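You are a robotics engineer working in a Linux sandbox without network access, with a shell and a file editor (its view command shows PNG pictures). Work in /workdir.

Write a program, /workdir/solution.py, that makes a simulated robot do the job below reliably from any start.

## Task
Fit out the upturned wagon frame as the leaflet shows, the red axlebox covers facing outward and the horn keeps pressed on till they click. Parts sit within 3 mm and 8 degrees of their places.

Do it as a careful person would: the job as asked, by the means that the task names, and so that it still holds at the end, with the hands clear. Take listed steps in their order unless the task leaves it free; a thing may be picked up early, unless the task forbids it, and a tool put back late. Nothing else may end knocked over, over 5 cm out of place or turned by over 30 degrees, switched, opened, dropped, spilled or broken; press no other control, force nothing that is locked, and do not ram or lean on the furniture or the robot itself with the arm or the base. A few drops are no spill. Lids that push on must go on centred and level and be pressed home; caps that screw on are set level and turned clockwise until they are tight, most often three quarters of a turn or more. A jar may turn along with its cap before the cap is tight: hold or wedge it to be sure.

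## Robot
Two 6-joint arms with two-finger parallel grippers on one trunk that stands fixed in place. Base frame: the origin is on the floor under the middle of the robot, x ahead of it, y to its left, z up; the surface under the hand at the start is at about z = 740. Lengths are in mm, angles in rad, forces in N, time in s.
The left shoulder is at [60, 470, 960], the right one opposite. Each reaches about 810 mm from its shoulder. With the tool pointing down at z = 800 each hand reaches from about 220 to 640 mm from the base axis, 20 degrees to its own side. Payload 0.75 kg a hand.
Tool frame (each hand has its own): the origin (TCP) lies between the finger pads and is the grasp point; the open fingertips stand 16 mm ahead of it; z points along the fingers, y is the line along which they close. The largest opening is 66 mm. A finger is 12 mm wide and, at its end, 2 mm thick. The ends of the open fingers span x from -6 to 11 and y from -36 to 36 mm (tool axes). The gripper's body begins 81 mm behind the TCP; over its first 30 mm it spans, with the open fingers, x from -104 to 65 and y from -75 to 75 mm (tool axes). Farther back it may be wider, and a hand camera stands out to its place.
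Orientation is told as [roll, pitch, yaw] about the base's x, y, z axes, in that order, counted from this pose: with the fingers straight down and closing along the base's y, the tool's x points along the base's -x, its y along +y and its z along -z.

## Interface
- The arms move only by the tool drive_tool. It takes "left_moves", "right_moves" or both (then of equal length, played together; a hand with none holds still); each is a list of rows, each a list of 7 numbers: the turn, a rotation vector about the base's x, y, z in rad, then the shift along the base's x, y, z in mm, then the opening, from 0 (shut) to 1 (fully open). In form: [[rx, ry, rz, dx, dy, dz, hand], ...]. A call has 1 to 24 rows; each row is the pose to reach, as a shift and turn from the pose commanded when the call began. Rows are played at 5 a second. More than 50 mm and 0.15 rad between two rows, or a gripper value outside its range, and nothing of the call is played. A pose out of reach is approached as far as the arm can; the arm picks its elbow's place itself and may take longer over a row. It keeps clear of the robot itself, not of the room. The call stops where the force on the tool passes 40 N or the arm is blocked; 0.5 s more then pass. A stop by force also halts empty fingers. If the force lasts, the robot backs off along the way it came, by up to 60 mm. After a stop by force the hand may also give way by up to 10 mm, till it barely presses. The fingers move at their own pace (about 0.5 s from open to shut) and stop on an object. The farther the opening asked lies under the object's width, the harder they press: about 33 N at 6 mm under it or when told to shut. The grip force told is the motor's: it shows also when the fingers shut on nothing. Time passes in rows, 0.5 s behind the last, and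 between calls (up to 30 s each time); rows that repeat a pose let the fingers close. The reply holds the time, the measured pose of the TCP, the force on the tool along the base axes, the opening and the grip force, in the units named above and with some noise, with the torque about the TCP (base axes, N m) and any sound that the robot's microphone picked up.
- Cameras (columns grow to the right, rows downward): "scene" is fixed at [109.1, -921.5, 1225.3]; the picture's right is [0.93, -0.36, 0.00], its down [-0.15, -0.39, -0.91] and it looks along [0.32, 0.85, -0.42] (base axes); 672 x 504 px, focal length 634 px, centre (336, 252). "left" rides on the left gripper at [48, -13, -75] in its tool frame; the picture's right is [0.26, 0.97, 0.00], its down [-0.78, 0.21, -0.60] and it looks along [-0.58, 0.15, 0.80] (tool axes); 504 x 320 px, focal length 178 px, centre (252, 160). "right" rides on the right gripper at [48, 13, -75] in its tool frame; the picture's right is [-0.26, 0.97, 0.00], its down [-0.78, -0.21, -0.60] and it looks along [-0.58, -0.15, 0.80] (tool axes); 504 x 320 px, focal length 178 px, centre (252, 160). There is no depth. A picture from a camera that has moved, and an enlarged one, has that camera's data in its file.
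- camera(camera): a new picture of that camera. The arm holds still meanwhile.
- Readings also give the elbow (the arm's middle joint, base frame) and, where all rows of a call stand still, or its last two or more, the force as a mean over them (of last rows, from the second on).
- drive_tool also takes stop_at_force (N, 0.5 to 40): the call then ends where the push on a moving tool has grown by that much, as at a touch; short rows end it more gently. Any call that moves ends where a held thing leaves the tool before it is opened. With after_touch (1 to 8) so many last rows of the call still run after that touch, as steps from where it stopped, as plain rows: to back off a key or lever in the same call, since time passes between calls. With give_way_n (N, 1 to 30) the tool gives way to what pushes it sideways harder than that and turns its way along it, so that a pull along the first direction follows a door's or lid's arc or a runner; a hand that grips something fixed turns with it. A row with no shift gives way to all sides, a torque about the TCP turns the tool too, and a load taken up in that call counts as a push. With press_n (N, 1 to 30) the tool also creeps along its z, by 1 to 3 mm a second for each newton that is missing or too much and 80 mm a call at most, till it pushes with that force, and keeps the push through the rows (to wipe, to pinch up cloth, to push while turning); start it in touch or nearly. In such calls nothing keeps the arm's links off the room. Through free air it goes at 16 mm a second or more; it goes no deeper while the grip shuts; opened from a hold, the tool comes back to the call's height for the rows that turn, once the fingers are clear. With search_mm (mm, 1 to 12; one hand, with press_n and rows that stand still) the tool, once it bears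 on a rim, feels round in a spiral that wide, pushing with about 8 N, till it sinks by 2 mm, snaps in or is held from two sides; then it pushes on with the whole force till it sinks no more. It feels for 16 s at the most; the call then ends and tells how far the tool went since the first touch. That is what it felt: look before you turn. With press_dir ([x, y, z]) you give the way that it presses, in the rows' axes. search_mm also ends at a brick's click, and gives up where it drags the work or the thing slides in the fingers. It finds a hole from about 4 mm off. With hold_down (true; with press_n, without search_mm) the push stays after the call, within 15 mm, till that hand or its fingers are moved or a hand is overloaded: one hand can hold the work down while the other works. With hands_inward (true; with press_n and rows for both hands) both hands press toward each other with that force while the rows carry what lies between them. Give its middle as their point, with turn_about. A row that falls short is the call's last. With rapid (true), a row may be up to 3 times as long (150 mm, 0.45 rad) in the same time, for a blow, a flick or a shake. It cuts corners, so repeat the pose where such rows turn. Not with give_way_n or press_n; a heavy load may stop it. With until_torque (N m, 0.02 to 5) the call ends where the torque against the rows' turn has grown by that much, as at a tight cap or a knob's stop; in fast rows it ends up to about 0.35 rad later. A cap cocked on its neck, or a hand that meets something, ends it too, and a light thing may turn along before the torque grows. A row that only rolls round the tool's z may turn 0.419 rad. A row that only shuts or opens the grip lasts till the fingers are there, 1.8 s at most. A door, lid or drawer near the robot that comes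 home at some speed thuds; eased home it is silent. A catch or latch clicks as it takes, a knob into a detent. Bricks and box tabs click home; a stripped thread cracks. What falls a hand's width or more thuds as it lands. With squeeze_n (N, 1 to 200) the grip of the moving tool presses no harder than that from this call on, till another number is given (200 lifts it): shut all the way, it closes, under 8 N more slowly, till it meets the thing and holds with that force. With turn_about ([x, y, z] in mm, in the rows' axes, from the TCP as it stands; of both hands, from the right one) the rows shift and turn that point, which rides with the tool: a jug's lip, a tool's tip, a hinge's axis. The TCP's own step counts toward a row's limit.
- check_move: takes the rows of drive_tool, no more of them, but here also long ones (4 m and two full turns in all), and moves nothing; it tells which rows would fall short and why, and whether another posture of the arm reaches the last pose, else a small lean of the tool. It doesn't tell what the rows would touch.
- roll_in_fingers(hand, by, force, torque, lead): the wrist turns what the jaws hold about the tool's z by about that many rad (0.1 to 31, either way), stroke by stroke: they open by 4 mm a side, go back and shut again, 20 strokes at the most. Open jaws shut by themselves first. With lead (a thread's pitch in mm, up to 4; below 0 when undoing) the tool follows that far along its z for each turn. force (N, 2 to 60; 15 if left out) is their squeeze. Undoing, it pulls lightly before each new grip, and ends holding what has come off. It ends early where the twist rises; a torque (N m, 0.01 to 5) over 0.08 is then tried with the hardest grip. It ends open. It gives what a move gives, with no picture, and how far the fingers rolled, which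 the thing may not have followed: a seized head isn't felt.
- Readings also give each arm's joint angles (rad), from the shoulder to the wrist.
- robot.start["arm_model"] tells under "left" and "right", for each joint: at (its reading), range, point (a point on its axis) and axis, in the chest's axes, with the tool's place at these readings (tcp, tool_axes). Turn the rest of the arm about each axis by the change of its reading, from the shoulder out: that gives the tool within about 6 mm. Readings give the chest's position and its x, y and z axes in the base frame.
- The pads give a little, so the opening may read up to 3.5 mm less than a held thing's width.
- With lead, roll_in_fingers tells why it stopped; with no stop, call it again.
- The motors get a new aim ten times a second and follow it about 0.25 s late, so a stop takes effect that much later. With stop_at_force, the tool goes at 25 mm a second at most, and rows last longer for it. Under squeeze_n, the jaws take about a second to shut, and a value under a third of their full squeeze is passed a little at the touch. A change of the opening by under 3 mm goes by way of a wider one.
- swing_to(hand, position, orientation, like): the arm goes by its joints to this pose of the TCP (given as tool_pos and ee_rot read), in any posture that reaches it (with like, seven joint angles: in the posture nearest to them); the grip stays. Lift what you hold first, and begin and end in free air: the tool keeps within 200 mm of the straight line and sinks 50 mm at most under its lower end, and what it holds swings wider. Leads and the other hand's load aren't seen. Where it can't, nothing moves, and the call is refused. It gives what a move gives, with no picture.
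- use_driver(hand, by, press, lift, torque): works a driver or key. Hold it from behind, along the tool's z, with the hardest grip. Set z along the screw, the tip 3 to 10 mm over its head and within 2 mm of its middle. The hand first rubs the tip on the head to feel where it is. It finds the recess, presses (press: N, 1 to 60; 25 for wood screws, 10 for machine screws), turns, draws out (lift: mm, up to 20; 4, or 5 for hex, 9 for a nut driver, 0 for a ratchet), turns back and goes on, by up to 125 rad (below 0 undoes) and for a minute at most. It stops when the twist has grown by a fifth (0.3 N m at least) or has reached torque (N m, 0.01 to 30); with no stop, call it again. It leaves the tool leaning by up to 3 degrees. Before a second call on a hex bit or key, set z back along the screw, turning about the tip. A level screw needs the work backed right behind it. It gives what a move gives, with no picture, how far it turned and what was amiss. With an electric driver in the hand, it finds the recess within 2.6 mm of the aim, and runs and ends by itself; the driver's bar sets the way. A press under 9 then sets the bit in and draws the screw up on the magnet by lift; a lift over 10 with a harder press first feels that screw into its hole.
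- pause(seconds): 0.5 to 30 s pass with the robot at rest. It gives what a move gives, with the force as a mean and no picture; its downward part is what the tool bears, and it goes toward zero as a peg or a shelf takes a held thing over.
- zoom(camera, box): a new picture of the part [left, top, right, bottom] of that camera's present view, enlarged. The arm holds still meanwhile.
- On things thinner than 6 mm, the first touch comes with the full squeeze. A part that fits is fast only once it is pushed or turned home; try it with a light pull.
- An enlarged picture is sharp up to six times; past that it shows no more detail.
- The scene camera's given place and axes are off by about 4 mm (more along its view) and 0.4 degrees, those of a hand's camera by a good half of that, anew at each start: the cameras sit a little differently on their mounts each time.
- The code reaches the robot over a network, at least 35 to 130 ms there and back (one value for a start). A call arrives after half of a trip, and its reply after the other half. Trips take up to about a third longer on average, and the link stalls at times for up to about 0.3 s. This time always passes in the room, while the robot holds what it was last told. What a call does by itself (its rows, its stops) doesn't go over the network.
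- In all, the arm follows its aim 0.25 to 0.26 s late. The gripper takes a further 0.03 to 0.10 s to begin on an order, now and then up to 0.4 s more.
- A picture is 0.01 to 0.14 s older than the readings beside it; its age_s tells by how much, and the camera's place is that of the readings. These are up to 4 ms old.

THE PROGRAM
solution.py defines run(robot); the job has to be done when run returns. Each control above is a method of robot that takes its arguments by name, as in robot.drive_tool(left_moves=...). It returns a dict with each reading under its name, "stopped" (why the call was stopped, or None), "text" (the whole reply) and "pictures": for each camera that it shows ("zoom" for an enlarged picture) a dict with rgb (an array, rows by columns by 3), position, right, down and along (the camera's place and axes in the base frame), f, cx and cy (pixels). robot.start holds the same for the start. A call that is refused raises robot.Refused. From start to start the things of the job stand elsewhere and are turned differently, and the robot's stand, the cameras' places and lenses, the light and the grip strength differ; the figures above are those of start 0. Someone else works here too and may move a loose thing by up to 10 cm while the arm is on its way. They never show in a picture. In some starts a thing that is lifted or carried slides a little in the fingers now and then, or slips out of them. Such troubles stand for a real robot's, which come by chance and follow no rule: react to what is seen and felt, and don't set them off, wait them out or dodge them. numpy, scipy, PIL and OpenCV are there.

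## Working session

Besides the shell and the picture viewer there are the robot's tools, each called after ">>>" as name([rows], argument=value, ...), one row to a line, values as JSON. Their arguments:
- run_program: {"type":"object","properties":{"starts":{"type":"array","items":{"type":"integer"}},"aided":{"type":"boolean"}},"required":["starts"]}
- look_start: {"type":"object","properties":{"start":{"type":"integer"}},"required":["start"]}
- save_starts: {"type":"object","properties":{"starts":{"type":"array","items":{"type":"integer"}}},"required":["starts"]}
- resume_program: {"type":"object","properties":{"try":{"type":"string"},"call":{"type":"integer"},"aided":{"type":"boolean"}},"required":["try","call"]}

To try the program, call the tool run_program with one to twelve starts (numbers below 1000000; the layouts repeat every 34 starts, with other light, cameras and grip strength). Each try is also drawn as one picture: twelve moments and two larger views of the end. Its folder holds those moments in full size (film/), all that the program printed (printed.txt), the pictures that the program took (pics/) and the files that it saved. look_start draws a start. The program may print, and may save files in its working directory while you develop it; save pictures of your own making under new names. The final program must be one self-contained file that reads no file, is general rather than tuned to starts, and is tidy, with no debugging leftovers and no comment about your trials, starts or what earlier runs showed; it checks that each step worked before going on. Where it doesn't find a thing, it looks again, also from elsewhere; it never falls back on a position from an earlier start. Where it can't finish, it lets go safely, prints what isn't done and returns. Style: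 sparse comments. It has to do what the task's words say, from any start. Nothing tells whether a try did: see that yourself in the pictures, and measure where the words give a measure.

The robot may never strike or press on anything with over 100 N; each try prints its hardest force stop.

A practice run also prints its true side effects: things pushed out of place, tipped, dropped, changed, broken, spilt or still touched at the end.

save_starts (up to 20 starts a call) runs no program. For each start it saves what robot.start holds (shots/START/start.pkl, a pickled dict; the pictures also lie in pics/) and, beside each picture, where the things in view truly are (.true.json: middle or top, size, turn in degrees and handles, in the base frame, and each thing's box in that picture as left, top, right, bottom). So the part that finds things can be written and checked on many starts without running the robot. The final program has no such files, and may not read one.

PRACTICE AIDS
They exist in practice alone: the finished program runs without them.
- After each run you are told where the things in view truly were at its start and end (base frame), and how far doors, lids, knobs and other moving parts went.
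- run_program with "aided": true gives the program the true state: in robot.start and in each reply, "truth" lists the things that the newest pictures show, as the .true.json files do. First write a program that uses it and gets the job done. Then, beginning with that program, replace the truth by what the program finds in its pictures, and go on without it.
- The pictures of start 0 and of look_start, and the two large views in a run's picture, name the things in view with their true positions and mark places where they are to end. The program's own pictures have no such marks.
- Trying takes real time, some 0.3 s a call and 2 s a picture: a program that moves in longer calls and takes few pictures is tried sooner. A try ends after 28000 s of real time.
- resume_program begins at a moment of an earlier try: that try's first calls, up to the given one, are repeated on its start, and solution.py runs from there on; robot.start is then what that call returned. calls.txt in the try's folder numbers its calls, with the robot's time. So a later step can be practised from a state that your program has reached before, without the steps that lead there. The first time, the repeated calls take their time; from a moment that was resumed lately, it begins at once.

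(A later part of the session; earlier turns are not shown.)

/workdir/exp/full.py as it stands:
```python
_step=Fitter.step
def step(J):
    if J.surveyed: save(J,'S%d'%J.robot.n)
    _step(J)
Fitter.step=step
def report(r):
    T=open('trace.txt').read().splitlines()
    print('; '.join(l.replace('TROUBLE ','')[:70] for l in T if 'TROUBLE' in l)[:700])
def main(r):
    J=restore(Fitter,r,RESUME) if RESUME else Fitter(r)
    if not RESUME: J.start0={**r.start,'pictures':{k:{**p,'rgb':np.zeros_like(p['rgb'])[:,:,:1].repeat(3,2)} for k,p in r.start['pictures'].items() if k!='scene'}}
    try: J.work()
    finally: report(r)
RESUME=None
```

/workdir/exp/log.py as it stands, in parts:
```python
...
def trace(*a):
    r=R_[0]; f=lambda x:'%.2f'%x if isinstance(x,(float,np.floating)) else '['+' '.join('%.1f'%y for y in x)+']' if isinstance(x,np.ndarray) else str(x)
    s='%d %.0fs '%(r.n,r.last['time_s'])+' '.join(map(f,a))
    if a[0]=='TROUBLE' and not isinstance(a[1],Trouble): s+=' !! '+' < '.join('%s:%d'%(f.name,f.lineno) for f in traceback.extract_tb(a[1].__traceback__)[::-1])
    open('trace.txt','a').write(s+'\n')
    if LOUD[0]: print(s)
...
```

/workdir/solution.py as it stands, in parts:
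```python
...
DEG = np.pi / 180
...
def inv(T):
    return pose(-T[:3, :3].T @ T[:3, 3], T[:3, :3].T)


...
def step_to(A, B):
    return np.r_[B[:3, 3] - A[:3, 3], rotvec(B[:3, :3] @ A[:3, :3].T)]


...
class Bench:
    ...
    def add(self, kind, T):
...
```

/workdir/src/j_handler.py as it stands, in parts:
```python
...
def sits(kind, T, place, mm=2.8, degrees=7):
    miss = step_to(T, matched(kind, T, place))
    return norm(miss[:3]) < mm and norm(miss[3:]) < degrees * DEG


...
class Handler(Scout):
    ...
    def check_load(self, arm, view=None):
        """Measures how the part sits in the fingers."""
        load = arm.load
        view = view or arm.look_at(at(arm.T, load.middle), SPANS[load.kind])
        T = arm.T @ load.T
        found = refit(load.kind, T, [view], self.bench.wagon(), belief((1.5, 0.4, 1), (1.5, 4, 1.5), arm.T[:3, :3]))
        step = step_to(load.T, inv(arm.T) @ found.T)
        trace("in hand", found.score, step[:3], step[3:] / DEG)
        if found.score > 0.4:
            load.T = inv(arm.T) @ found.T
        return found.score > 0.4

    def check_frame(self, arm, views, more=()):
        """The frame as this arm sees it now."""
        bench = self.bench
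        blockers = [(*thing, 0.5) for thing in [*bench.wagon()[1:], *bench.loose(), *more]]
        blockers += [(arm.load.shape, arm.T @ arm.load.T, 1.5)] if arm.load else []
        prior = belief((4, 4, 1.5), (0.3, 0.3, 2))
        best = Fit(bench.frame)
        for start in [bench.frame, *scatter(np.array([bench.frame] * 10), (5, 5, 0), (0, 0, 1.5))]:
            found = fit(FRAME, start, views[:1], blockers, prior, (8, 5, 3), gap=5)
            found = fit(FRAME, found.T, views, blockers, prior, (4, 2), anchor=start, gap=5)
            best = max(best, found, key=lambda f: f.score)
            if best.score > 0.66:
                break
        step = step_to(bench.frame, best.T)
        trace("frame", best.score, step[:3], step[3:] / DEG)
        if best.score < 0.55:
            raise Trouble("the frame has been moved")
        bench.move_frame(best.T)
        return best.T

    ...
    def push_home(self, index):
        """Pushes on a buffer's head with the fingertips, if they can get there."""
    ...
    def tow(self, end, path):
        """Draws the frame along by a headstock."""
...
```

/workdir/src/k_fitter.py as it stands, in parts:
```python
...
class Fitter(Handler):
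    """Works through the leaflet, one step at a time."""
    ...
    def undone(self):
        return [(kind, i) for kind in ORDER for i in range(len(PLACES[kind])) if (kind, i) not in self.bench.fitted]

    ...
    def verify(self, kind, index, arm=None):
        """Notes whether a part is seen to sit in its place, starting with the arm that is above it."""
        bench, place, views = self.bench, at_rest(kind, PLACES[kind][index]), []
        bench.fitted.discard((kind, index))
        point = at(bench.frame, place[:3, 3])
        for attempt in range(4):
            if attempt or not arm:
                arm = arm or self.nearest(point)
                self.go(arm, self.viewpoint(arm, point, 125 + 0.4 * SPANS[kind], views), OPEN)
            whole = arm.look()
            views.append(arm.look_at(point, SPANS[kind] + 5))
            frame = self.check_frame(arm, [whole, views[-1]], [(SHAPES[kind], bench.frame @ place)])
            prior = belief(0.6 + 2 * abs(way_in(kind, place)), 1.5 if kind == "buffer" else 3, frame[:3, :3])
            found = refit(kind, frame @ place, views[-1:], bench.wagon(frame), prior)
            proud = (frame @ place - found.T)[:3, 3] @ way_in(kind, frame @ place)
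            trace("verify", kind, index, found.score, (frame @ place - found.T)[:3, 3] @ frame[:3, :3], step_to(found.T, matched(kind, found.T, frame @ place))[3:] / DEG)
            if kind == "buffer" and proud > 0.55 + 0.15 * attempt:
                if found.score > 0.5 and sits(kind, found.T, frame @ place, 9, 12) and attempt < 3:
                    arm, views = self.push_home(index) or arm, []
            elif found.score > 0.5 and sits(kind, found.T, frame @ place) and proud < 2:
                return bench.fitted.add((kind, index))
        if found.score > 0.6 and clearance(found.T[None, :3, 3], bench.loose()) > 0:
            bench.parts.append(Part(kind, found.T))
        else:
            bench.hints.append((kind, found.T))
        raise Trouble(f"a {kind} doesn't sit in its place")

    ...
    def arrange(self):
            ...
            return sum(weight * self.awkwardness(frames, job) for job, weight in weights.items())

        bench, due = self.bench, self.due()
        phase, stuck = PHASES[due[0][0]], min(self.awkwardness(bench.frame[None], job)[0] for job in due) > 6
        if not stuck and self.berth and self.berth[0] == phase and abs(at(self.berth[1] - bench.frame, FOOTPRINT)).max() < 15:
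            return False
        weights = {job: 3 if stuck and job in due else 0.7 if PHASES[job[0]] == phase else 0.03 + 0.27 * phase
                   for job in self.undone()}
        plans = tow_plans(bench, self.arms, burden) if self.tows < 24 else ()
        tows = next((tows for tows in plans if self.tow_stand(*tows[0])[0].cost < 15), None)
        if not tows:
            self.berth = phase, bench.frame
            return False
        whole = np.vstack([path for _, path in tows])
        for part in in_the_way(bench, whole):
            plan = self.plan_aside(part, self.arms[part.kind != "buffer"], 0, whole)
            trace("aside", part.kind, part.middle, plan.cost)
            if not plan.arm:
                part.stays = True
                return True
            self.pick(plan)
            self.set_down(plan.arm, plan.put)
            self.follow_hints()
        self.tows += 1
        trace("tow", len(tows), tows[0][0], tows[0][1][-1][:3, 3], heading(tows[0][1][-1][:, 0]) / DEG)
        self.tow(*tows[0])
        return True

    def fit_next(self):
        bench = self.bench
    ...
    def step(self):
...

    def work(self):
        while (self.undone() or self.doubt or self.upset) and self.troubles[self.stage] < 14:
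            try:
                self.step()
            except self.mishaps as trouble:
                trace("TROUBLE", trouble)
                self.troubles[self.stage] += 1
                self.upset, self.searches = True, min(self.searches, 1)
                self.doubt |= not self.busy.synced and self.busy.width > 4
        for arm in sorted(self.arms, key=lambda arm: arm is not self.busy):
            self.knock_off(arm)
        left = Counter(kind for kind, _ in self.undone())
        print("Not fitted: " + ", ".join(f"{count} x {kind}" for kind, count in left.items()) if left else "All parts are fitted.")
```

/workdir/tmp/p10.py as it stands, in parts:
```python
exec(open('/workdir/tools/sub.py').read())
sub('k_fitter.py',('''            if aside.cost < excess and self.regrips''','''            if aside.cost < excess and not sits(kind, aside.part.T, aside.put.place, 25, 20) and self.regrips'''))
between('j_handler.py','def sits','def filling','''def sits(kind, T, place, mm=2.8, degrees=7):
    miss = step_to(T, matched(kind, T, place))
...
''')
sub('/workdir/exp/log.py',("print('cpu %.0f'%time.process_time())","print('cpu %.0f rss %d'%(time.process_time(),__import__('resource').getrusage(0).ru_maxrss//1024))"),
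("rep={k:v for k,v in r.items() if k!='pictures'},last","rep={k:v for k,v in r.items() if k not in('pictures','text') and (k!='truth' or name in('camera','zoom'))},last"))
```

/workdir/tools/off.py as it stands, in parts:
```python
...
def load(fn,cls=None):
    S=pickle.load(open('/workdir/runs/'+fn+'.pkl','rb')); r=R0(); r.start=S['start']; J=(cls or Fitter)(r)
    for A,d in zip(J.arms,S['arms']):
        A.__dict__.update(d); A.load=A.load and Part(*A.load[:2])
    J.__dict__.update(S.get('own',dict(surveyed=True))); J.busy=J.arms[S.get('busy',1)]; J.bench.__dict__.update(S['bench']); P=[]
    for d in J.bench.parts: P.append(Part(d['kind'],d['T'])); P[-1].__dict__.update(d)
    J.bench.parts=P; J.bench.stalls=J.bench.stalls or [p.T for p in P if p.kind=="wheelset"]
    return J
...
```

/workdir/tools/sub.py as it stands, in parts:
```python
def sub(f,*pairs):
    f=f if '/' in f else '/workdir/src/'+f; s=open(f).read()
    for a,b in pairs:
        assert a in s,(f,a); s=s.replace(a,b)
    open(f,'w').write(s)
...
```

```bash
cd /workdir && cat > tmp/ed.py <<'EOF'
exec(open('/workdir/tools/sub.py').read())
sub('k_fitter.py',('''            if kind == "buffer" and proud > 0.55 + 0.15 * attempt:
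                if found.score > 0.5 and sits(kind, found.T, frame @ place, 9, 12) and attempt < 3:
                    arm, views = self.push_home(index) or arm, []
''','''            crept_out = kind == "buffer" and proud > (1.5 if midway else 0.55 + 0.15 * attempt)
            if found.score > 0.5 and crept_out and sits(kind, found.T, frame @ place, 9, 12):
                pusher = attempt < 3 and self.push_home(index)
                if midway and not pusher:
                    return bench.fitted.add((kind, index))
                arm, views = pusher or arm, []
'''),('''        bench.fitted.discard((kind, index))
        point =''','''        midway = any(job != (kind, index) for job in self.undone())
        bench.fitted.discard((kind, index))
        point ='''),
('''        self.tow(*tows[0])
        return True
''','''        self.tow(*tows[0])
        self.doubt = self.tows % 4 == 0  # the buffers creep out on the way
        return True
'''),("self.tows < 24","self.tows < 32"),
('''    def work(self):
''','''    def work(self):
        reason = None
'''),('''                self.troubles[self.stage] += 1
                self.upset,''','''                reason = trouble
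                self.troubles[self.stage] += 1
                self.upset,'''),
('''        left = Counter(kind for kind, _ in self.undone())
        print("Not fitted: " + ", ".join(f"{count} x {kind}" for kind, count in left.items()) if left else "All parts are fitted.")
''','''        left = ", ".join(f"{count} x {kind}" for kind, count in Counter(kind for kind, _ in self.undone()).items())
        if left or self.doubt:
            print(f"Not done: {left or 'the last check of the parts'} ({reason}).")
        else:
            print("All parts are fitted.")


def run(robot):
    Fitter(robot).work()
'''))
sub('j_handler.py',('''        step = step_to(load.T, inv(arm.T) @ found.T)
        trace("in hand", found.score, step[:3], step[3:] / DEG)
''','''        trace("in hand", found.score, *split(step_to(load.T, inv(arm.T) @ found.T)))
'''),('''        step = step_to(bench.frame, best.T)
        trace("frame", best.score, step[:3], step[3:] / DEG)
''','''        trace("frame", best.score, *split(step_to(bench.frame, best.T)))
'''))
open('/workdir/exp/log.py','a').write('split=lambda s:(s[:3],s[3:]/DEG)\n')
EOF
python tmp/ed.py; cat > final.py <<'EOF'
# builds the final solution.py (no trace calls)
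import ast,glob,sys
src='\n\n'.join(open(f).read().rstrip()+'\n' for f in sorted(glob.glob('/workdir/src/*.py')))
drop=set()
for n in ast.walk(ast.parse(src)):
    if isinstance(n,ast.Expr) and isinstance(n.value,ast.Call) and getattr(n.value.func,'id','')=='trace': drop|=set(range(n.lineno,n.end_lineno+1))
out=''.join(l for i,l in enumerate(src.splitlines(True),1) if i not in drop)
ast.parse(out); assert 'trace' not in out
open(sys.argv[1] if sys.argv[1:] else '/workdir/solution.py','w').write(out); print(len(out.splitlines()),'lines')
EOF
python final.py tmp/final.py; python build.py exp/log.py exp/full.py && python -c "import solution"
```

```text
2399 lines
```

>>> run_program(starts=[25,26,27,28,29,30,31,32,33])

```text
start 25: the program ran to its end; ended at 2012 s after 1733 calls; force stops 0; side effects: none; picture: runs/042_start25/film.png
truly, at the start (base frame, mm): wagon frame middle [481.0, 81.0, 774.0], turned -88.0 degrees; axle spring middle [452.0, -363.0, 759.0], turned 62.0 degrees; axlebox middle [357.0, -187.0, 750.0], turned -55.0 degrees; buffer middle [406.0, 412.0, 762.0], turned 5.0 degrees; axle spring middle [551.0, -404.0, 749.0], turned 136.0 degrees; axlebox middle [490.0, -134.0, 750.0], turned 16.0 degrees; buffer middle [415.0, 317.0, 762.0], turned 5.0 degrees; axle spring middle [350.0, -251.0, 749.0], turned -25.0 degrees; axlebox middle [624.0, -99.0, 750.0], turned 176.0 degrees; buffer middle [463.0, 432.0, 762.0], turned -175.0 degrees; axle spring middle [455.0, -102.0, 749.0], turned 154.0 degrees; axlebox middle [547.0, -342.0, 760.0], turned 39.0 degrees; buffer middle [471.0, 337.0, 762.0], turned -175.0 degrees; wheelset middle [589.0, 436.0, 781.0], turned -85.0 degrees; wheelset middle [598.0, 337.0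, 781.0], turned -85.0 degrees; brake cylinder middle [665.0, -235.0, 771.0], turned -23.0 degrees
truly, at the end (base frame, mm): wagon frame middle [459.0, -6.0, 774.0], turned -40.0 degrees; axlebox middle [452.0, 87.0, 790.0], turned 140.0 degrees; buffer middle [384.0, 115.0, 759.0], turned -137.0 degrees; axlebox middle [366.0, -16.0, 790.0], turned -40.0 degrees; buffer middle [591.0, -58.0, 759.0], turned -123.0 degrees; axlebox middle [466.0, -99.0, 790.0], turned -40.0 degrees; buffer middle [328.0, 47.0, 759.0], turned 31.0 degrees; axlebox middle [552.0, 4.0, 790.0], turned 140.0 degrees; buffer middle [535.0, -126.0, 759.0], turned 71.0 degrees; wheelset middle [509.0, -47.0, 792.0], turned 140.0 degrees; wheelset middle [409.0, 35.0, 792.0], turned 140.0 degrees; brake cylinder middle [460.0, -6.0, 767.0], turned 108.0 degrees; horn keep middle [367.0, -15.0, 807.0], turned 140.0 degrees; horn keep middle [552.0, 3.0, 807.0], turned 140.0 degrees; horn keep middle [452.0, 87.0, 807.0], turned 140.0 degrees; horn keep middle [467.0, -98.0, 807.0], turned 140.0 degrees
All parts are fitted.
1458 1748s the keep has been moved
cpu 108 rss 262

start 26: the program ran to its end; ended at 1740 s after 1405 calls; force stops 0; side effects: none; picture: runs/042_start26/film.png
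truly, at the start (base frame, mm): wagon frame middle [458.0, 45.0, 774.0], turned -20.0 degrees; axle spring middle [489.0, -270.0, 759.0], turned -111.0 degrees; axlebox middle [477.0, -227.0, 760.0], turned -118.0 degrees; buffer middle [348.0, 383.0, 762.0], turned -1.0 degrees; axle spring middle [597.0, -383.0, 759.0], turned -68.0 degrees; axlebox middle [442.0, -166.0, 750.0], turned 3.0 degrees; buffer middle [347.0, 288.0, 762.0], turned -1.0 degrees; axle spring middle [454.0, -466.0, 749.0], turned 11.0 degrees; axlebox middle [311.0, -321.0, 750.0], turned 84.0 degrees; buffer middle [406.0, 397.0, 762.0], turned 179.0 degrees; axle spring middle [472.0, -356.0, 759.0], turned 77.0 degrees; axlebox middle [663.0, -320.0, 750.0], turned -173.0 degrees; buffer middle [405.0, 302.0, 762.0], turned 179.0 degrees; wheelset middle [533.0, 389.0, 781.0], turned -91.0 degrees; wheelset middle [532.0, 289.0, 781.0], turned -91.0 degrees; brake cylinder middle [421.0, -318.0, 771.0], turned -116.0 degrees
truly, at the end (base frame, mm): wagon frame middle [385.0, -38.0, 774.0], turned 94.0 degrees; axle spring middle [455.0, -99.0, 771.0], turned 19.0 degrees; axlebox middle [314.0, 23.0, 790.0], turned -86.0 degrees; buffer middle [438.0, -170.0, 759.0], turned -170.0 degrees; axlebox middle [448.0, 31.0, 790.0], turned 94.0 degrees; buffer middle [421.0, 99.0, 759.0], turned 177.0 degrees; axle spring middle [447.0, 31.0, 771.0], turned 149.0 degrees; axlebox middle [457.0, -99.0, 790.0], turned 94.0 degrees; buffer middle [333.0, 94.0, 759.0], turned -17.0 degrees; axlebox middle [322.0, -108.0, 790.0], turned -86.0 degrees; buffer middle [350.0, -175.0, 759.0], turned 163.0 degrees; wheelset middle [380.0, 27.0, 792.0], turned 94.0 degrees; wheelset middle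 [388.0, -104.0, 792.0], turned -86.0 degrees; brake cylinder middle [386.0, -38.0, 767.0], turned -42.0 degrees; horn keep middle [455.0, -99.0, 807.0], turned 94.0 degrees; horn keep middle [447.0, 31.0, 807.0], turned 94.0 degrees
All parts are fitted.

cpu 109 rss 289

start 27: the program ran to its end; ended at 1889 s after 1666 calls; force stops 0; side effects: none; picture: runs/042_start27/film.png
truly, at the start (base frame, mm): wagon frame middle [471.0, -35.0, 774.0], turned -33.0 degrees; axle spring middle [572.0, -463.0, 759.0], turned 92.0 degrees; axlebox middle [460.0, -233.0, 750.0], turned -20.0 degrees; buffer middle [346.0, 328.0, 762.0], turned -4.0 degrees; axle spring middle [525.0, -208.0, 749.0], turned -25.0 degrees; axlebox middle [358.0, -495.0, 753.0], turned -180.0 degrees; buffer middle [340.0, 233.0, 762.0], turned -4.0 degrees; axle spring middle [481.0, -404.0, 759.0], turned -65.0 degrees; axlebox middle [433.0, -380.0, 760.0], turned 167.0 degrees; buffer middle [405.0, 338.0, 762.0], turned 176.0 degrees; axle spring middle [459.0, -525.0, 749.0], turned 65.0 degrees; axlebox middle [313.0, -266.0, 750.0], turned 49.0 degrees; buffer middle [399.0, 243.0, 762.0], turned 176.0 degrees; wheelset middle [531.0, 323.0, 781.0], turned -94.0 degrees; wheelset middle [524.0, 223.0, 781.0], turned -94.0 degrees; brake cylinder middle [620.0, -387.0, 771.0], turned 16.0 degrees
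truly, at the end (base frame, mm): wagon frame middle [379.0, -84.0, 774.0], turned -100.0 degrees; axle spring middle [304.0, -137.0, 771.0], turned -172.0 degrees; axlebox middle [325.0, -9.0, 790.0], turned -100.0 degrees; buffer middle [399.0, -225.0, 759.0], turned 176.0 degrees; axlebox middle [302.0, -137.0, 790.0], turned -100.0 degrees; buffer middle [360.0, 56.0, 759.0], turned 9.0 degrees; axlebox middle [457.0, -33.0, 790.0], turned 80.0 degrees; buffer middle [312.0, -209.0, 759.0], turned 149.0 degrees; axlebox middle [435.0, -160.0, 790.0], turned 80.0 degrees; buffer middle [446.0, 41.0, 759.0], turned -31.0 degrees; wheelset middle [368.0, -149.0, 792.0], turned -100.0 degrees; wheelset middle [391.0, -21.0, 792.0], turned -100.0 degrees; brake cylinder middle [380.0, -85.0, 767.0], turned 108.0 degrees; horn keep middle [303.0, -137.0, 807.0], turned 80.0 degrees; horn keep middle [433.0, -160.0, 807.0], turned -100.0 degrees; horn keep middle [456.0, -32.0, 807.0], turned -100.0 degrees
All parts are fitted.
261 299s left arm: stopped in row 3 (left hand): the held thing left t; 960 1162s the axlebox has been moved; 1316 1502s right arm: stopped in row 9 (right hand): the held thing le
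cpu 138 rss 272

start 28: the program ran to its end; ended at 1786 s after 1519 calls; force stops 0; side effects: none; picture: runs/042_start28/film.png
truly, at the start (base frame, mm): wagon frame middle [503.0, 40.0, 774.0], turned -89.0 degrees; axle spring middle [571.0, -392.0, 749.0], turned -12.0 degrees; axlebox middle [353.0, -307.0, 760.0], turned 65.0 degrees; buffer middle [294.0, 359.0, 762.0], turned 6.0 degrees; axle spring middle [403.0, -138.0, 749.0], turned 36.0 degrees; axlebox middle [359.0, 26.0, 750.0], turned 87.0 degrees; buffer middle [304.0, 265.0, 762.0], turned 6.0 degrees; axle spring middle [630.0, -192.0, 749.0], turned 124.0 degrees; axlebox middle [294.0, -194.0, 760.0], turned -155.0 degrees; buffer middle [350.0, 379.0, 762.0], turned -174.0 degrees; axle spring middle [410.0, -394.0, 749.0], turned 102.0 degrees; axlebox middle [415.0, -172.0, 760.0], turned 160.0 degrees; buffer middle [360.0, 285.0, 762.0], turned -174.0 degrees; wheelset middle [476.0, 386.0, 781.0], turned -84.0 degrees; wheelset middle [487.0, 287.0, 781.0], turned -84.0 degrees; brake cylinder middle [603.0, -250.0, 761.0], turned 30.0 degrees
truly, at the end (base frame, mm): wagon frame middle [378.0, -32.0, 774.0], turned -162.0 degrees; axlebox middle [296.0, 11.0, 790.0], turned -162.0 degrees; buffer middle [493.0, 51.0, 759.0], turned 88.0 degrees; axle spring middle [420.0, 50.0, 771.0], turned 65.0 degrees; axlebox middle [461.0, -77.0, 790.0], turned 18.0 degrees; buffer middle [236.0, -32.0, 759.0], turned 128.0 degrees; axle spring middle [338.0, -115.0, 771.0], turned 116.0 degrees; axlebox middle [337.0, -117.0, 790.0], turned 18.0 degrees; buffer middle [264.0, -116.0, 759.0], turned -52.0 degrees; axle spring middle [461.0, -75.0, 771.0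], turned 25.0 degrees; axlebox middle [419.0, 52.0, 790.0], turned -162.0 degrees; buffer middle [520.0, -32.0, 759.0], turned -92.0 degrees; wheelset middle [317.0, -54.0, 792.0], turned -162.0 degrees; wheelset middle [439.0, -12.0, 792.0], turned 18.0 degrees; brake cylinder middle [379.0, -33.0, 767.0], turned 5.0 degrees; horn keep middle [461.0, -75.0, 807.0], turned -162.0 degrees
All parts are fitted.

cpu 114 rss 265

start 29: the program ran to its end; ended at 1964 s after 1635 calls; force stops 0; side effects: none; picture: runs/042_start29/film.png
truly, at the start (base frame, mm): wagon frame middle [552.0, 95.0, 774.0], turned 79.0 degrees; axle spring middle [574.0, -289.0, 759.0], turned 91.0 degrees; axlebox middle [354.0, -117.0, 750.0], turned -65.0 degrees; buffer middle [412.0, 439.0, 762.0], turned 2.0 degrees; axle spring middle [539.0, -271.0, 759.0], turned -176.0 degrees; axlebox middle [414.0, -14.0, 750.0], turned -72.0 degrees; buffer middle [415.0, 344.0, 762.0], turned 2.0 degrees; axle spring middle [345.0, 28.0, 749.0], turned 51.0 degrees; axlebox middle [485.0, -120.0, 750.0], turned -13.0 degrees; buffer middle [469.0, 456.0, 762.0], turned -178.0 degrees; axle spring middle [475.0, -375.0, 759.0], turned -53.0 degrees; axlebox middle [361.0, -363.0, 749.0], turned -128.0 degrees; buffer middle [473.0, 361.0, 762.0], turned -178.0 degrees; wheelset middle [595.0, 455.0, 781.0], turned -88.0 degrees; wheelset middle [599.0, 355.0, 781.0], turned -88.0 degrees; brake cylinder middle [717.0, -276.0, 761.0], turned -98.0 degrees
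truly, at the end (base frame, mm): wagon frame middle [460.0, -6.0, 774.0], turned 141.0 degrees; axlebox middle [367.0, -17.0, 790.0], turned -39.0 degrees; buffer middle [327.0, 44.0, 759.0], turned 71.0 degrees; axle spring middle [469.0, -98.0, 771.0], turned 179.0 degrees; axlebox middle [452.0, 87.0, 790.0], turned 141.0 degrees; buffer middle [538.0, -124.0, 759.0], turned -108.0 degrees; axlebox middle [553.0, 6.0, 790.0], turned 141.0 degrees; buffer middle [382.0, 114.0, 759.0], turned 31.0 degrees; axlebox middle [469.0, -99.0, 790.0], turned -39.0 degrees; buffer middle [593.0, -56.0, 759.0], turned 58.0 degrees; wheelset middle [511.0, -48.0, 792.0], turned 141.0 degrees; wheelset middle [409.0, 34.0, 792.0], turned 141.0 degrees; brake cylinder middle [460.0, -6.0, 767.0], turned 14.0 degrees; horn keep middle [451.0, 87.0, 807.0], turned -39.0 degrees; horn keep middle [469.0, -98.0, 807.0], turned -39.0 degrees; horn keep middle [552.0, 5.0, 807.0], turned -39.0 degrees
All parts are fitted.
452 560s the buffer has slipped; 556 694s right arm: stopped in row 15 (right hand): the held thing lef
cpu 120 rss 289

start 30: the program ran to its end; ended at 1791 s after 1491 calls; force stops 0; side effects: none; picture: runs/042_start30/film.png
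truly, at the start (base frame, mm): wagon frame middle [485.0, 93.0, 774.0], turned 97.0 degrees; axle spring middle [356.0, -197.0, 759.0], turned -7.0 degrees; axlebox middle [354.0, -19.0, 750.0], turned 17.0 degrees; buffer middle [299.0, 425.0, 762.0], turned 8.0 degrees; axle spring middle [358.0, 87.0, 749.0], turned 164.0 degrees; axlebox middle [350.0, 39.0, 750.0], turned 127.0 degrees; buffer middle [312.0, 331.0, 762.0], turned 8.0 degrees; axle spring middle [412.0, -426.0, 749.0], turned 5.0 degrees; axlebox middle [289.0, -404.0, 750.0], turned 94.0 degrees; buffer middle [355.0, 447.0, 762.0], turned -172.0 degrees; axle spring middle [381.0, -240.0, 759.0], turned 110.0 degrees; axlebox middle [458.0, -143.0, 750.0], turned 155.0 degrees; buffer middle [368.0, 353.0, 762.0], turned -172.0 degrees; wheelset middle [481.0, 457.0, 781.0], turned -82.0 degrees; wheelset middle [494.0, 358.0, 781.0], turned -82.0 degrees; brake cylinder middle [517.0, -198.0, 771.0], turned 48.0 degrees
truly, at the end (base frame, mm): wagon frame middle [386.0, -5.0, 774.0], turned 147.0 degrees; axlebox middle [368.0, 87.0, 790.0], turned 147.0 degrees; buffer middle [249.0, 32.0, 759.0], turned -144.0 degrees; axle spring middle [476.0, 15.0, 771.0], turned -141.0 degrees; axlebox middle [295.0, -26.0, 790.0], turned -33.0 degrees; buffer middle [475.0, -115.0, 759.0], turned -103.0 degrees; axlebox middle [403.0, -97.0, 790.0], turned -33.0 degrees; buffer middle [297.0, 106.0, 759.0], turned 36.0 degrees; axlebox middle [477.0, 16.0, 790.0], turned 147.0 degrees; buffer middle [523.0, -42.0, 759.0], turned -144.0 degrees; wheelset middle [331.0, 31.0, 792.0], turned 147.0 degrees; wheelset middle [439.0, -41.0, 792.0], turned 147.0 degrees; brake cylinder middle [386.0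, -5.0, 767.0], turned 99.0 degrees; horn keep middle [368.0, 86.0, 807.0], turned 148.0 degrees; horn keep middle [404.0, -96.0, 807.0], turned 147.0 degrees; horn keep middle [296.0, -25.0, 807.0], turned -32.0 degrees
All parts are fitted.

cpu 101 rss 277

start 31: the program ran to its end; ended at 1723 s after 1437 calls; force stops 0; side effects: none; picture: runs/042_start31/film.png
truly, at the start (base frame, mm): wagon frame middle [533.0, 3.0, 774.0], turned 86.0 degrees; axle spring middle [420.0, -373.0, 759.0], turned -32.0 degrees; axlebox middle [403.0, -415.0, 760.0], turned -128.0 degrees; buffer middle [365.0, 423.0, 762.0], turned -4.0 degrees; axle spring middle [349.0, -473.0, 749.0], turned 95.0 degrees; axlebox middle [362.0, -200.0, 750.0], turned -177.0 degrees; buffer middle [358.0, 328.0, 762.0], turned -4.0 degrees; axle spring middle [683.0, -305.0, 749.0], turned 14.0 degrees; axlebox middle [530.0, -222.0, 760.0], turned -167.0 degrees; buffer middle [424.0, 433.0, 762.0], turned 176.0 degrees; axlebox middle [404.0, -204.0, 756.0], turned -83.0 degrees; buffer middle [417.0, 338.0, 762.0], turned 176.0 degrees; wheelset middle [550.0, 416.0, 781.0], turned -94.0 degrees; wheelset middle [542.0, 317.0, 781.0], turned -94.0 degrees; brake cylinder middle [586.0, -282.0, 771.0], turned 83.0 degrees; horn keep middle [512.0, -342.0, 756.0], turned 13.0 degrees
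truly, at the end (base frame, mm): wagon frame middle [389.0, -37.0, 774.0], turned 90.0 degrees; buffer middle [433.0, 98.0, 759.0], turned 160.0 degrees; axlebox middle [322.0, 27.0, 790.0], turned -90.0 degrees; buffer middle [345.0, 98.0, 759.0], turned 21.0 degrees; axlebox middle [322.0, -102.0, 790.0], turned -90.0 degrees; buffer middle [345.0, -172.0, 759.0], turned 21.0 degrees; buffer middle [433.0, -172.0, 759.0], turned 7.0 degrees; wheelset middle [388.0, 27.0, 792.0], turned 90.0 degrees; wheelset middle [390.0, -101.0, 792.0], turned -90.0 degrees; brake cylinder middle [389.0, -38.0, 767.0], turned 150.0 degrees; horn keep middle [323.0, 28.0, 807.0], turned -90.0 degrees; horn keep middle [455.0, -102.0, 807.0], turned -90.0 degrees; horn keep middle [455.0, 28.0, 807.0], turned 90.0 degrees; horn keep middle [323.0, -103.0, 807.0], turned 89.0 degrees; wheel board middle [481.0, 371.0, 747.0], turned -94.0 degrees; axlebox board middle [480.0, -325.0, 748.0], turned -90.0 degrees
All parts are fitted.

cpu 97 rss 294

start 32: the program ran to its end; ended at 1680 s after 1428 calls; force stops 0; side effects: none; picture: runs/042_start32/film.png
truly, at the start (base frame, mm): wagon frame middle [530.0, 75.0, 774.0], turned -103.0 degrees; axle spring middle [303.0, 108.0, 749.0], turned -138.0 degrees; axlebox middle [334.0, -355.0, 760.0], turned 141.0 degrees; buffer middle [365.0, 468.0, 762.0], turned -9.0 degrees; axle spring middle [619.0, -124.0, 749.0], turned 116.0 degrees; axlebox middle [544.0, -343.0, 760.0], turned -37.0 degrees; buffer middle [351.0, 374.0, 762.0], turned -9.0 degrees; axle spring middle [505.0, -177.0, 759.0], turned 125.0 degrees; axlebox middle [404.0, -145.0, 749.0], turned -32.0 degrees; buffer middle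 [425.0, 473.0, 762.0], turned 171.0 degrees; axle spring middle [361.0, 27.0, 749.0], turned -25.0 degrees; axlebox middle [299.0, -70.0, 750.0], turned -149.0 degrees; buffer middle [410.0, 380.0, 762.0], turned 171.0 degrees; wheelset middle [548.0, 448.0, 781.0], turned -99.0 degrees; wheelset middle [533.0, 349.0, 781.0], turned -99.0 degrees; brake cylinder middle [679.0, -209.0, 761.0], turned 168.0 degrees
truly, at the end (base frame, mm): wagon frame middle [414.0, 11.0, 774.0], turned -44.0 degrees; axle spring middle [322.0, 8.0, 771.0], turned 60.0 degrees; axlebox middle [414.0, 104.0, 790.0], turned 136.0 degrees; buffer middle [542.0, -51.0, 759.0], turned -127.0 degrees; axlebox middle [414.0, -82.0, 790.0], turned -44.0 degrees; buffer middle [286.0, 73.0, 759.0], turned -154.0 degrees; axlebox middle [507.0, 14.0, 790.0], turned 136.0 degrees; buffer middle [480.0, -114.0, 759.0], turned 66.0 degrees; axle spring middle [415.0, -81.0, 771.0], turned -158.0 degrees; axlebox middle [321.0, 8.0, 790.0], turned -44.0 degrees; buffer middle [348.0, 136.0, 759.0], turned 40.0 degrees; wheelset middle [367.0, 56.0, 792.0], turned -44.0 degrees; wheelset middle [461.0, -35.0, 792.0], turned -44.0 degrees; brake cylinder middle [414.0, 11.0, 767.0], turned -39.0 degrees; horn keep middle [321.0, 9.0, 807.0], turned -44.0 degrees; horn keep middle [507.0, 13.0, 807.0], turned 136.0 degrees
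All parts are fitted.

cpu 109 rss 298

start 33: the program ran to its end; ended at 1829 s after 1540 calls; force stops 0; side effects: none; picture: runs/042_start33/film.png
truly, at the start (base frame, mm): wagon frame middle [524.0, 26.0, 774.0], turned -96.0 degrees; axle spring middle [446.0, -231.0, 759.0], turned 86.0 degrees; axlebox middle [401.0, -66.0, 750.0], turned -174.0 degrees; buffer middle [395.0, 465.0, 762.0], turned -6.0 degrees; axle spring middle [660.0, -354.0, 759.0], turned -36.0 degrees; axlebox middle [381.0, -113.0, 750.0], turned -174.0 degrees; buffer middle [385.0, 371.0, 762.0], turned -6.0 degrees; axle spring middle [614.0, -321.0, 759.0], turned 114.0 degrees; axlebox middle [349.0, -235.0, 750.0], turned -142.0 degrees; buffer middle [454.0, 473.0, 762.0], turned 174.0 degrees; axle spring middle [544.0, -175.0, 759.0], turned 102.0 degrees; axlebox middle [648.0, -183.0, 760.0], turned 106.0 degrees; buffer middle [444.0, 379.0, 762.0], turned 174.0 degrees; wheelset middle [579.0, 453.0, 781.0], turned -96.0 degrees; wheelset middle [569.0, 354.0, 781.0], turned -96.0 degrees; brake cylinder middle [714.0, -306.0, 757.0], turned -97.0 degrees
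truly, at the end (base frame, mm): wagon frame middle [467.0, -13.0, 774.0], turned -38.0 degrees; axlebox middle [457.0, 79.0, 790.0], turned 142.0 degrees; buffer middle [601.0, -61.0, 759.0], turned -121.0 degrees; buffer middle [334.0, 34.0, 759.0], turned -148.0 degrees; axlebox middle [478.0, -107.0, 790.0], turned -38.0 degrees; buffer middle [548.0, -131.0, 759.0], turned 73.0 degrees; axlebox middle [375.0, -27.0, 790.0], turned -38.0 degrees; buffer middle [388.0, 104.0, 759.0], turned 46.0 degrees; wheelset middle [519.0, -53.0, 792.0], turned -38.0 degrees; wheelset middle [416.0, 26.0, 792.0], turned 142.0 degrees; brake cylinder middle [467.0, -14.0, 767.0], turned -11.0 degrees; horn keep middle [456.0, 79.0, 807.0], turned 142.0 degrees; horn keep middle [478.0, -105.0, 807.0], turned 143.0 degrees; horn keep middle [376.0, -26.0, 807.0], turned 143.0 degrees; horn keep middle [559.0, -1.0, 807.0], turned 142.0 degrees; wheel board middle [509.0, 410.0, 747.0], turned -96.0 degrees
All parts are fitted.

cpu 114 rss 253
```

```bash
cd /workdir && ls && ls runs | tail -20 && wc -l src/*.py solution.py && cat final.py && cat build.py && free -m
```

```text
build.py
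exp
final.py
pics
runs
shots
solution.py
src
start0
tmp
tools
034_start22
034_start23
034_start24
034_start40
035_start23
036_start23
037_start23
038_start23
039_start23
040_start23
041_start23
042_start25
042_start26
042_start27
042_start28
042_start29
042_start30
042_start31
042_start32
042_start33
   206 src/a_geom.py
   122 src/b_parts.py
   278 src/c_vision.py
   294 src/d_arm.py
    57 src/e_calibration.py
   286 src/f_finding.py
   108 src/g_bench.py
   216 src/h_worker.py
   118 src/i_grips.py
   178 src/i_room.py
   277 src/j_handler.py
   259 src/k_fitter.py
  2502 solution.py
  4901 total
# builds the final solution.py (no trace calls)
import ast,glob,sys
src='\n\n'.join(open(f).read().rstrip()+'\n' for f in sorted(glob.glob('/workdir/src/*.py')))
drop=set()
for n in ast.walk(ast.parse(src)):
    if isinstance(n,ast.Expr) and isinstance(n.value,ast.Call) and getattr(n.value.func,'id','')=='trace': drop|=set(range(n.lineno,n.end_lineno+1))
out=''.join(l for i,l in enumerate(src.splitlines(True),1) if i not in drop)
ast.parse(out); assert 'trace' not in out
open(sys.argv[1] if sys.argv[1:] else '/workdir/solution.py','w').write(out); print(len(out.splitlines()),'lines')
import sys,glob
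src=[open(f).read().rstrip()+'\n' for f in sorted(glob.glob('/workdir/src/*.py'))]
src+=[open(f).read() for f in sys.argv[1:]]
open('/workdir/solution.py','w').write('\n\n'.join(src))
               total        used        free      shared  buff/cache   available
Mem:            3984         417        2986          13         854        3567
Swap:              0           0           0
```

```bash
cd /workdir; cat tools/tru.py; cat tools/stats.py
```

```text
# tru.py RUN name : changes in the true places of things with that name
import pickle,sys,numpy as np
L=pickle.load(open(f'/workdir/runs/{sys.argv[1]}/log.pkl','rb')); seen=[]
a,b=(int(sys.argv[3]),int(sys.argv[4])) if len(sys.argv)>3 else (0,1e9)
for l in L:
    for x in l['rep'].get('truth') or []:
        if sys.argv[2] in x['name']:
            c=np.array(x['centre'])
            if all(np.linalg.norm(c-s)>2.5 for s in seen):
                seen.append(c)
                if a<=l['n']<=b: print(l['n'],x['name'],c,x['yaw'],x['tilt'])
import sys,re,numpy as np,collections
np.set_printoptions(precision=2,suppress=True,linewidth=170)
S=collections.defaultdict(list)
vec=lambda l:[np.array(m.split(),float) for m in re.findall(r'\[([^\]]*)\]',l)]
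for r in sys.argv[1:]:
    cur=None
    for l in open(f'{r}/trace.txt'):
        w=l.split()
        if w[2]=='plan' and w[5]!='inf': cur=dict(kind=w[3],lu=0,pr=0,t0=int(w[1][:-1]),ih=[],sc=[],at=r[-7:]+':'+w[0]); last=''
        if not cur: continue
        if w[2]=='lined': cur['lu']+=1
        if w[2]=='press' and last=='lined': cur['pr']+=1
        if w[2]=='in': cur['ih'].append(np.concatenate(vec(l))); cur['sc'].append(float(w[4]))
        if w[2] in('verify','TROUBLE'):
            cur['t']=int(w[1][:-1])-cur['t0']
            if cur['lu']: S[cur['kind']].append(cur)
            cur=None
        last=w[2]
for k,C in S.items():
    ih=np.array([x for c in C for x in c['ih'][1:]])
    print(k,len(C),'lineups',np.bincount([c['lu'] for c in C]),'presses',np.bincount([c['pr'] for c in C]),'t %.0f'%np.mean([c['t'] for c in C]),'score',np.quantile([s for c in C for s in c['sc']],[0,.05,.5]),'\n   jitter90',np.quantile(abs(ih),.9,axis=0),[c['at'] for c in C if c['pr']>1])
```

```bash
cd /workdir && OMP_NUM_THREADS=1 python tools/stats.py runs/042_start*; for d in runs/042_start*; do echo $d $(tail -1 $d/calls.txt | cut -c1-80); grep -c TROUBLE $d/trace.txt; grep TROUBLE $d/trace.txt | cut -c1-160; done; ls runs/042_start25
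```

```text
buffer 36 lineups [ 0 22 11  2  0  1] presses [ 0 34  2] t 58 score [0.61 0.69 0.84] 
   jitter90 [0.3 0.1 0.4 0.2 1.3 0.3] ['start28:370', 'start30:455']
cylinder 9 lineups [0 8 1] presses [0 9] t 53 score [0.7  0.71 0.81] 
   jitter90 [0.23 0.1  0.4  0.33 0.93 0.3 ] []
spring 36 lineups [ 0 23 10  2  1] presses [ 0 35  1] t 64 score [0.25 0.76 0.96] 
   jitter90 [0.24 0.1  0.2  0.2  1.6  0.1 ] ['start25:650']
axlebox 36 lineups [ 0 31  4  1] presses [ 0 36] t 51 score [0.76 0.8  0.87] 
   jitter90 [0.1  0.1  0.2  0.84 0.4  0.3 ] []
wheelset 18 lineups [ 0 14  4] presses [ 0 17  1] t 54 score [0.72 0.74 0.82] 
   jitter90 [0.3 0.1 0.5 0.3 0.5 0.1] ['start29:1200']
keep 36 lineups [ 0 25  8  3] presses [ 0 36] t 47 score [0.72 0.74 0.8 ] 
   jitter90 [0.3  0.1  0.6  0.45 1.9  0.25] []
runs/042_start25 1733 2012.4 s drive_tool
1
1458 1748s TROUBLE the keep has been moved
runs/042_start26 1405 1739.6 s drive_tool
0
runs/042_start27 1666 1889.1 s drive_tool
3
261 299s TROUBLE left arm: stopped in row 3 (left hand): the held thing left the tool; the commanded pose is now the measured one
960 1162s TROUBLE the axlebox has been moved
1316 1502s TROUBLE right arm: stopped in row 9 (right hand): the held thing left the tool; the commanded pose is now the measured one
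runs/042_start28 1519 1786.2 s drive_tool
0
runs/042_start29 1635 1964.0 s drive_tool
2
452 560s TROUBLE the buffer has slipped
556 694s TROUBLE right arm: stopped in row 15 (right hand): the held thing left the tool; the commanded pose is now the measured one
runs/042_start30 1491 1791.0 s drive_tool
0
runs/042_start31 1437 1722.5 s drive_tool
0
runs/042_start32 1428 1679.6 s drive_tool
0
runs/042_start33 1540 1829.0 s drive_tool
0
S1031.pkl
S1077.pkl
S1103.pkl
S1108.pkl
S1159.pkl
S1228.pkl
S1256.pkl
S1305.pkl
S1355.pkl
S1395.pkl
S1456.pkl
S1458.pkl
S1463.pkl
S1469.pkl
S1539.pkl
S1584.pkl
S1622.pkl
S189.pkl
S249.pkl
S273.pkl
S321.pkl
S375.pkl
S424.pkl
S473.pkl
S567.pkl
S592.pkl
S607.pkl
S650.pkl
S733.pkl
S800.pkl
S841.pkl
S935.pkl
S983.pkl
calls.txt
film
film.png
log.pkl
pics
printed.txt
solution.py
trace.txt
```

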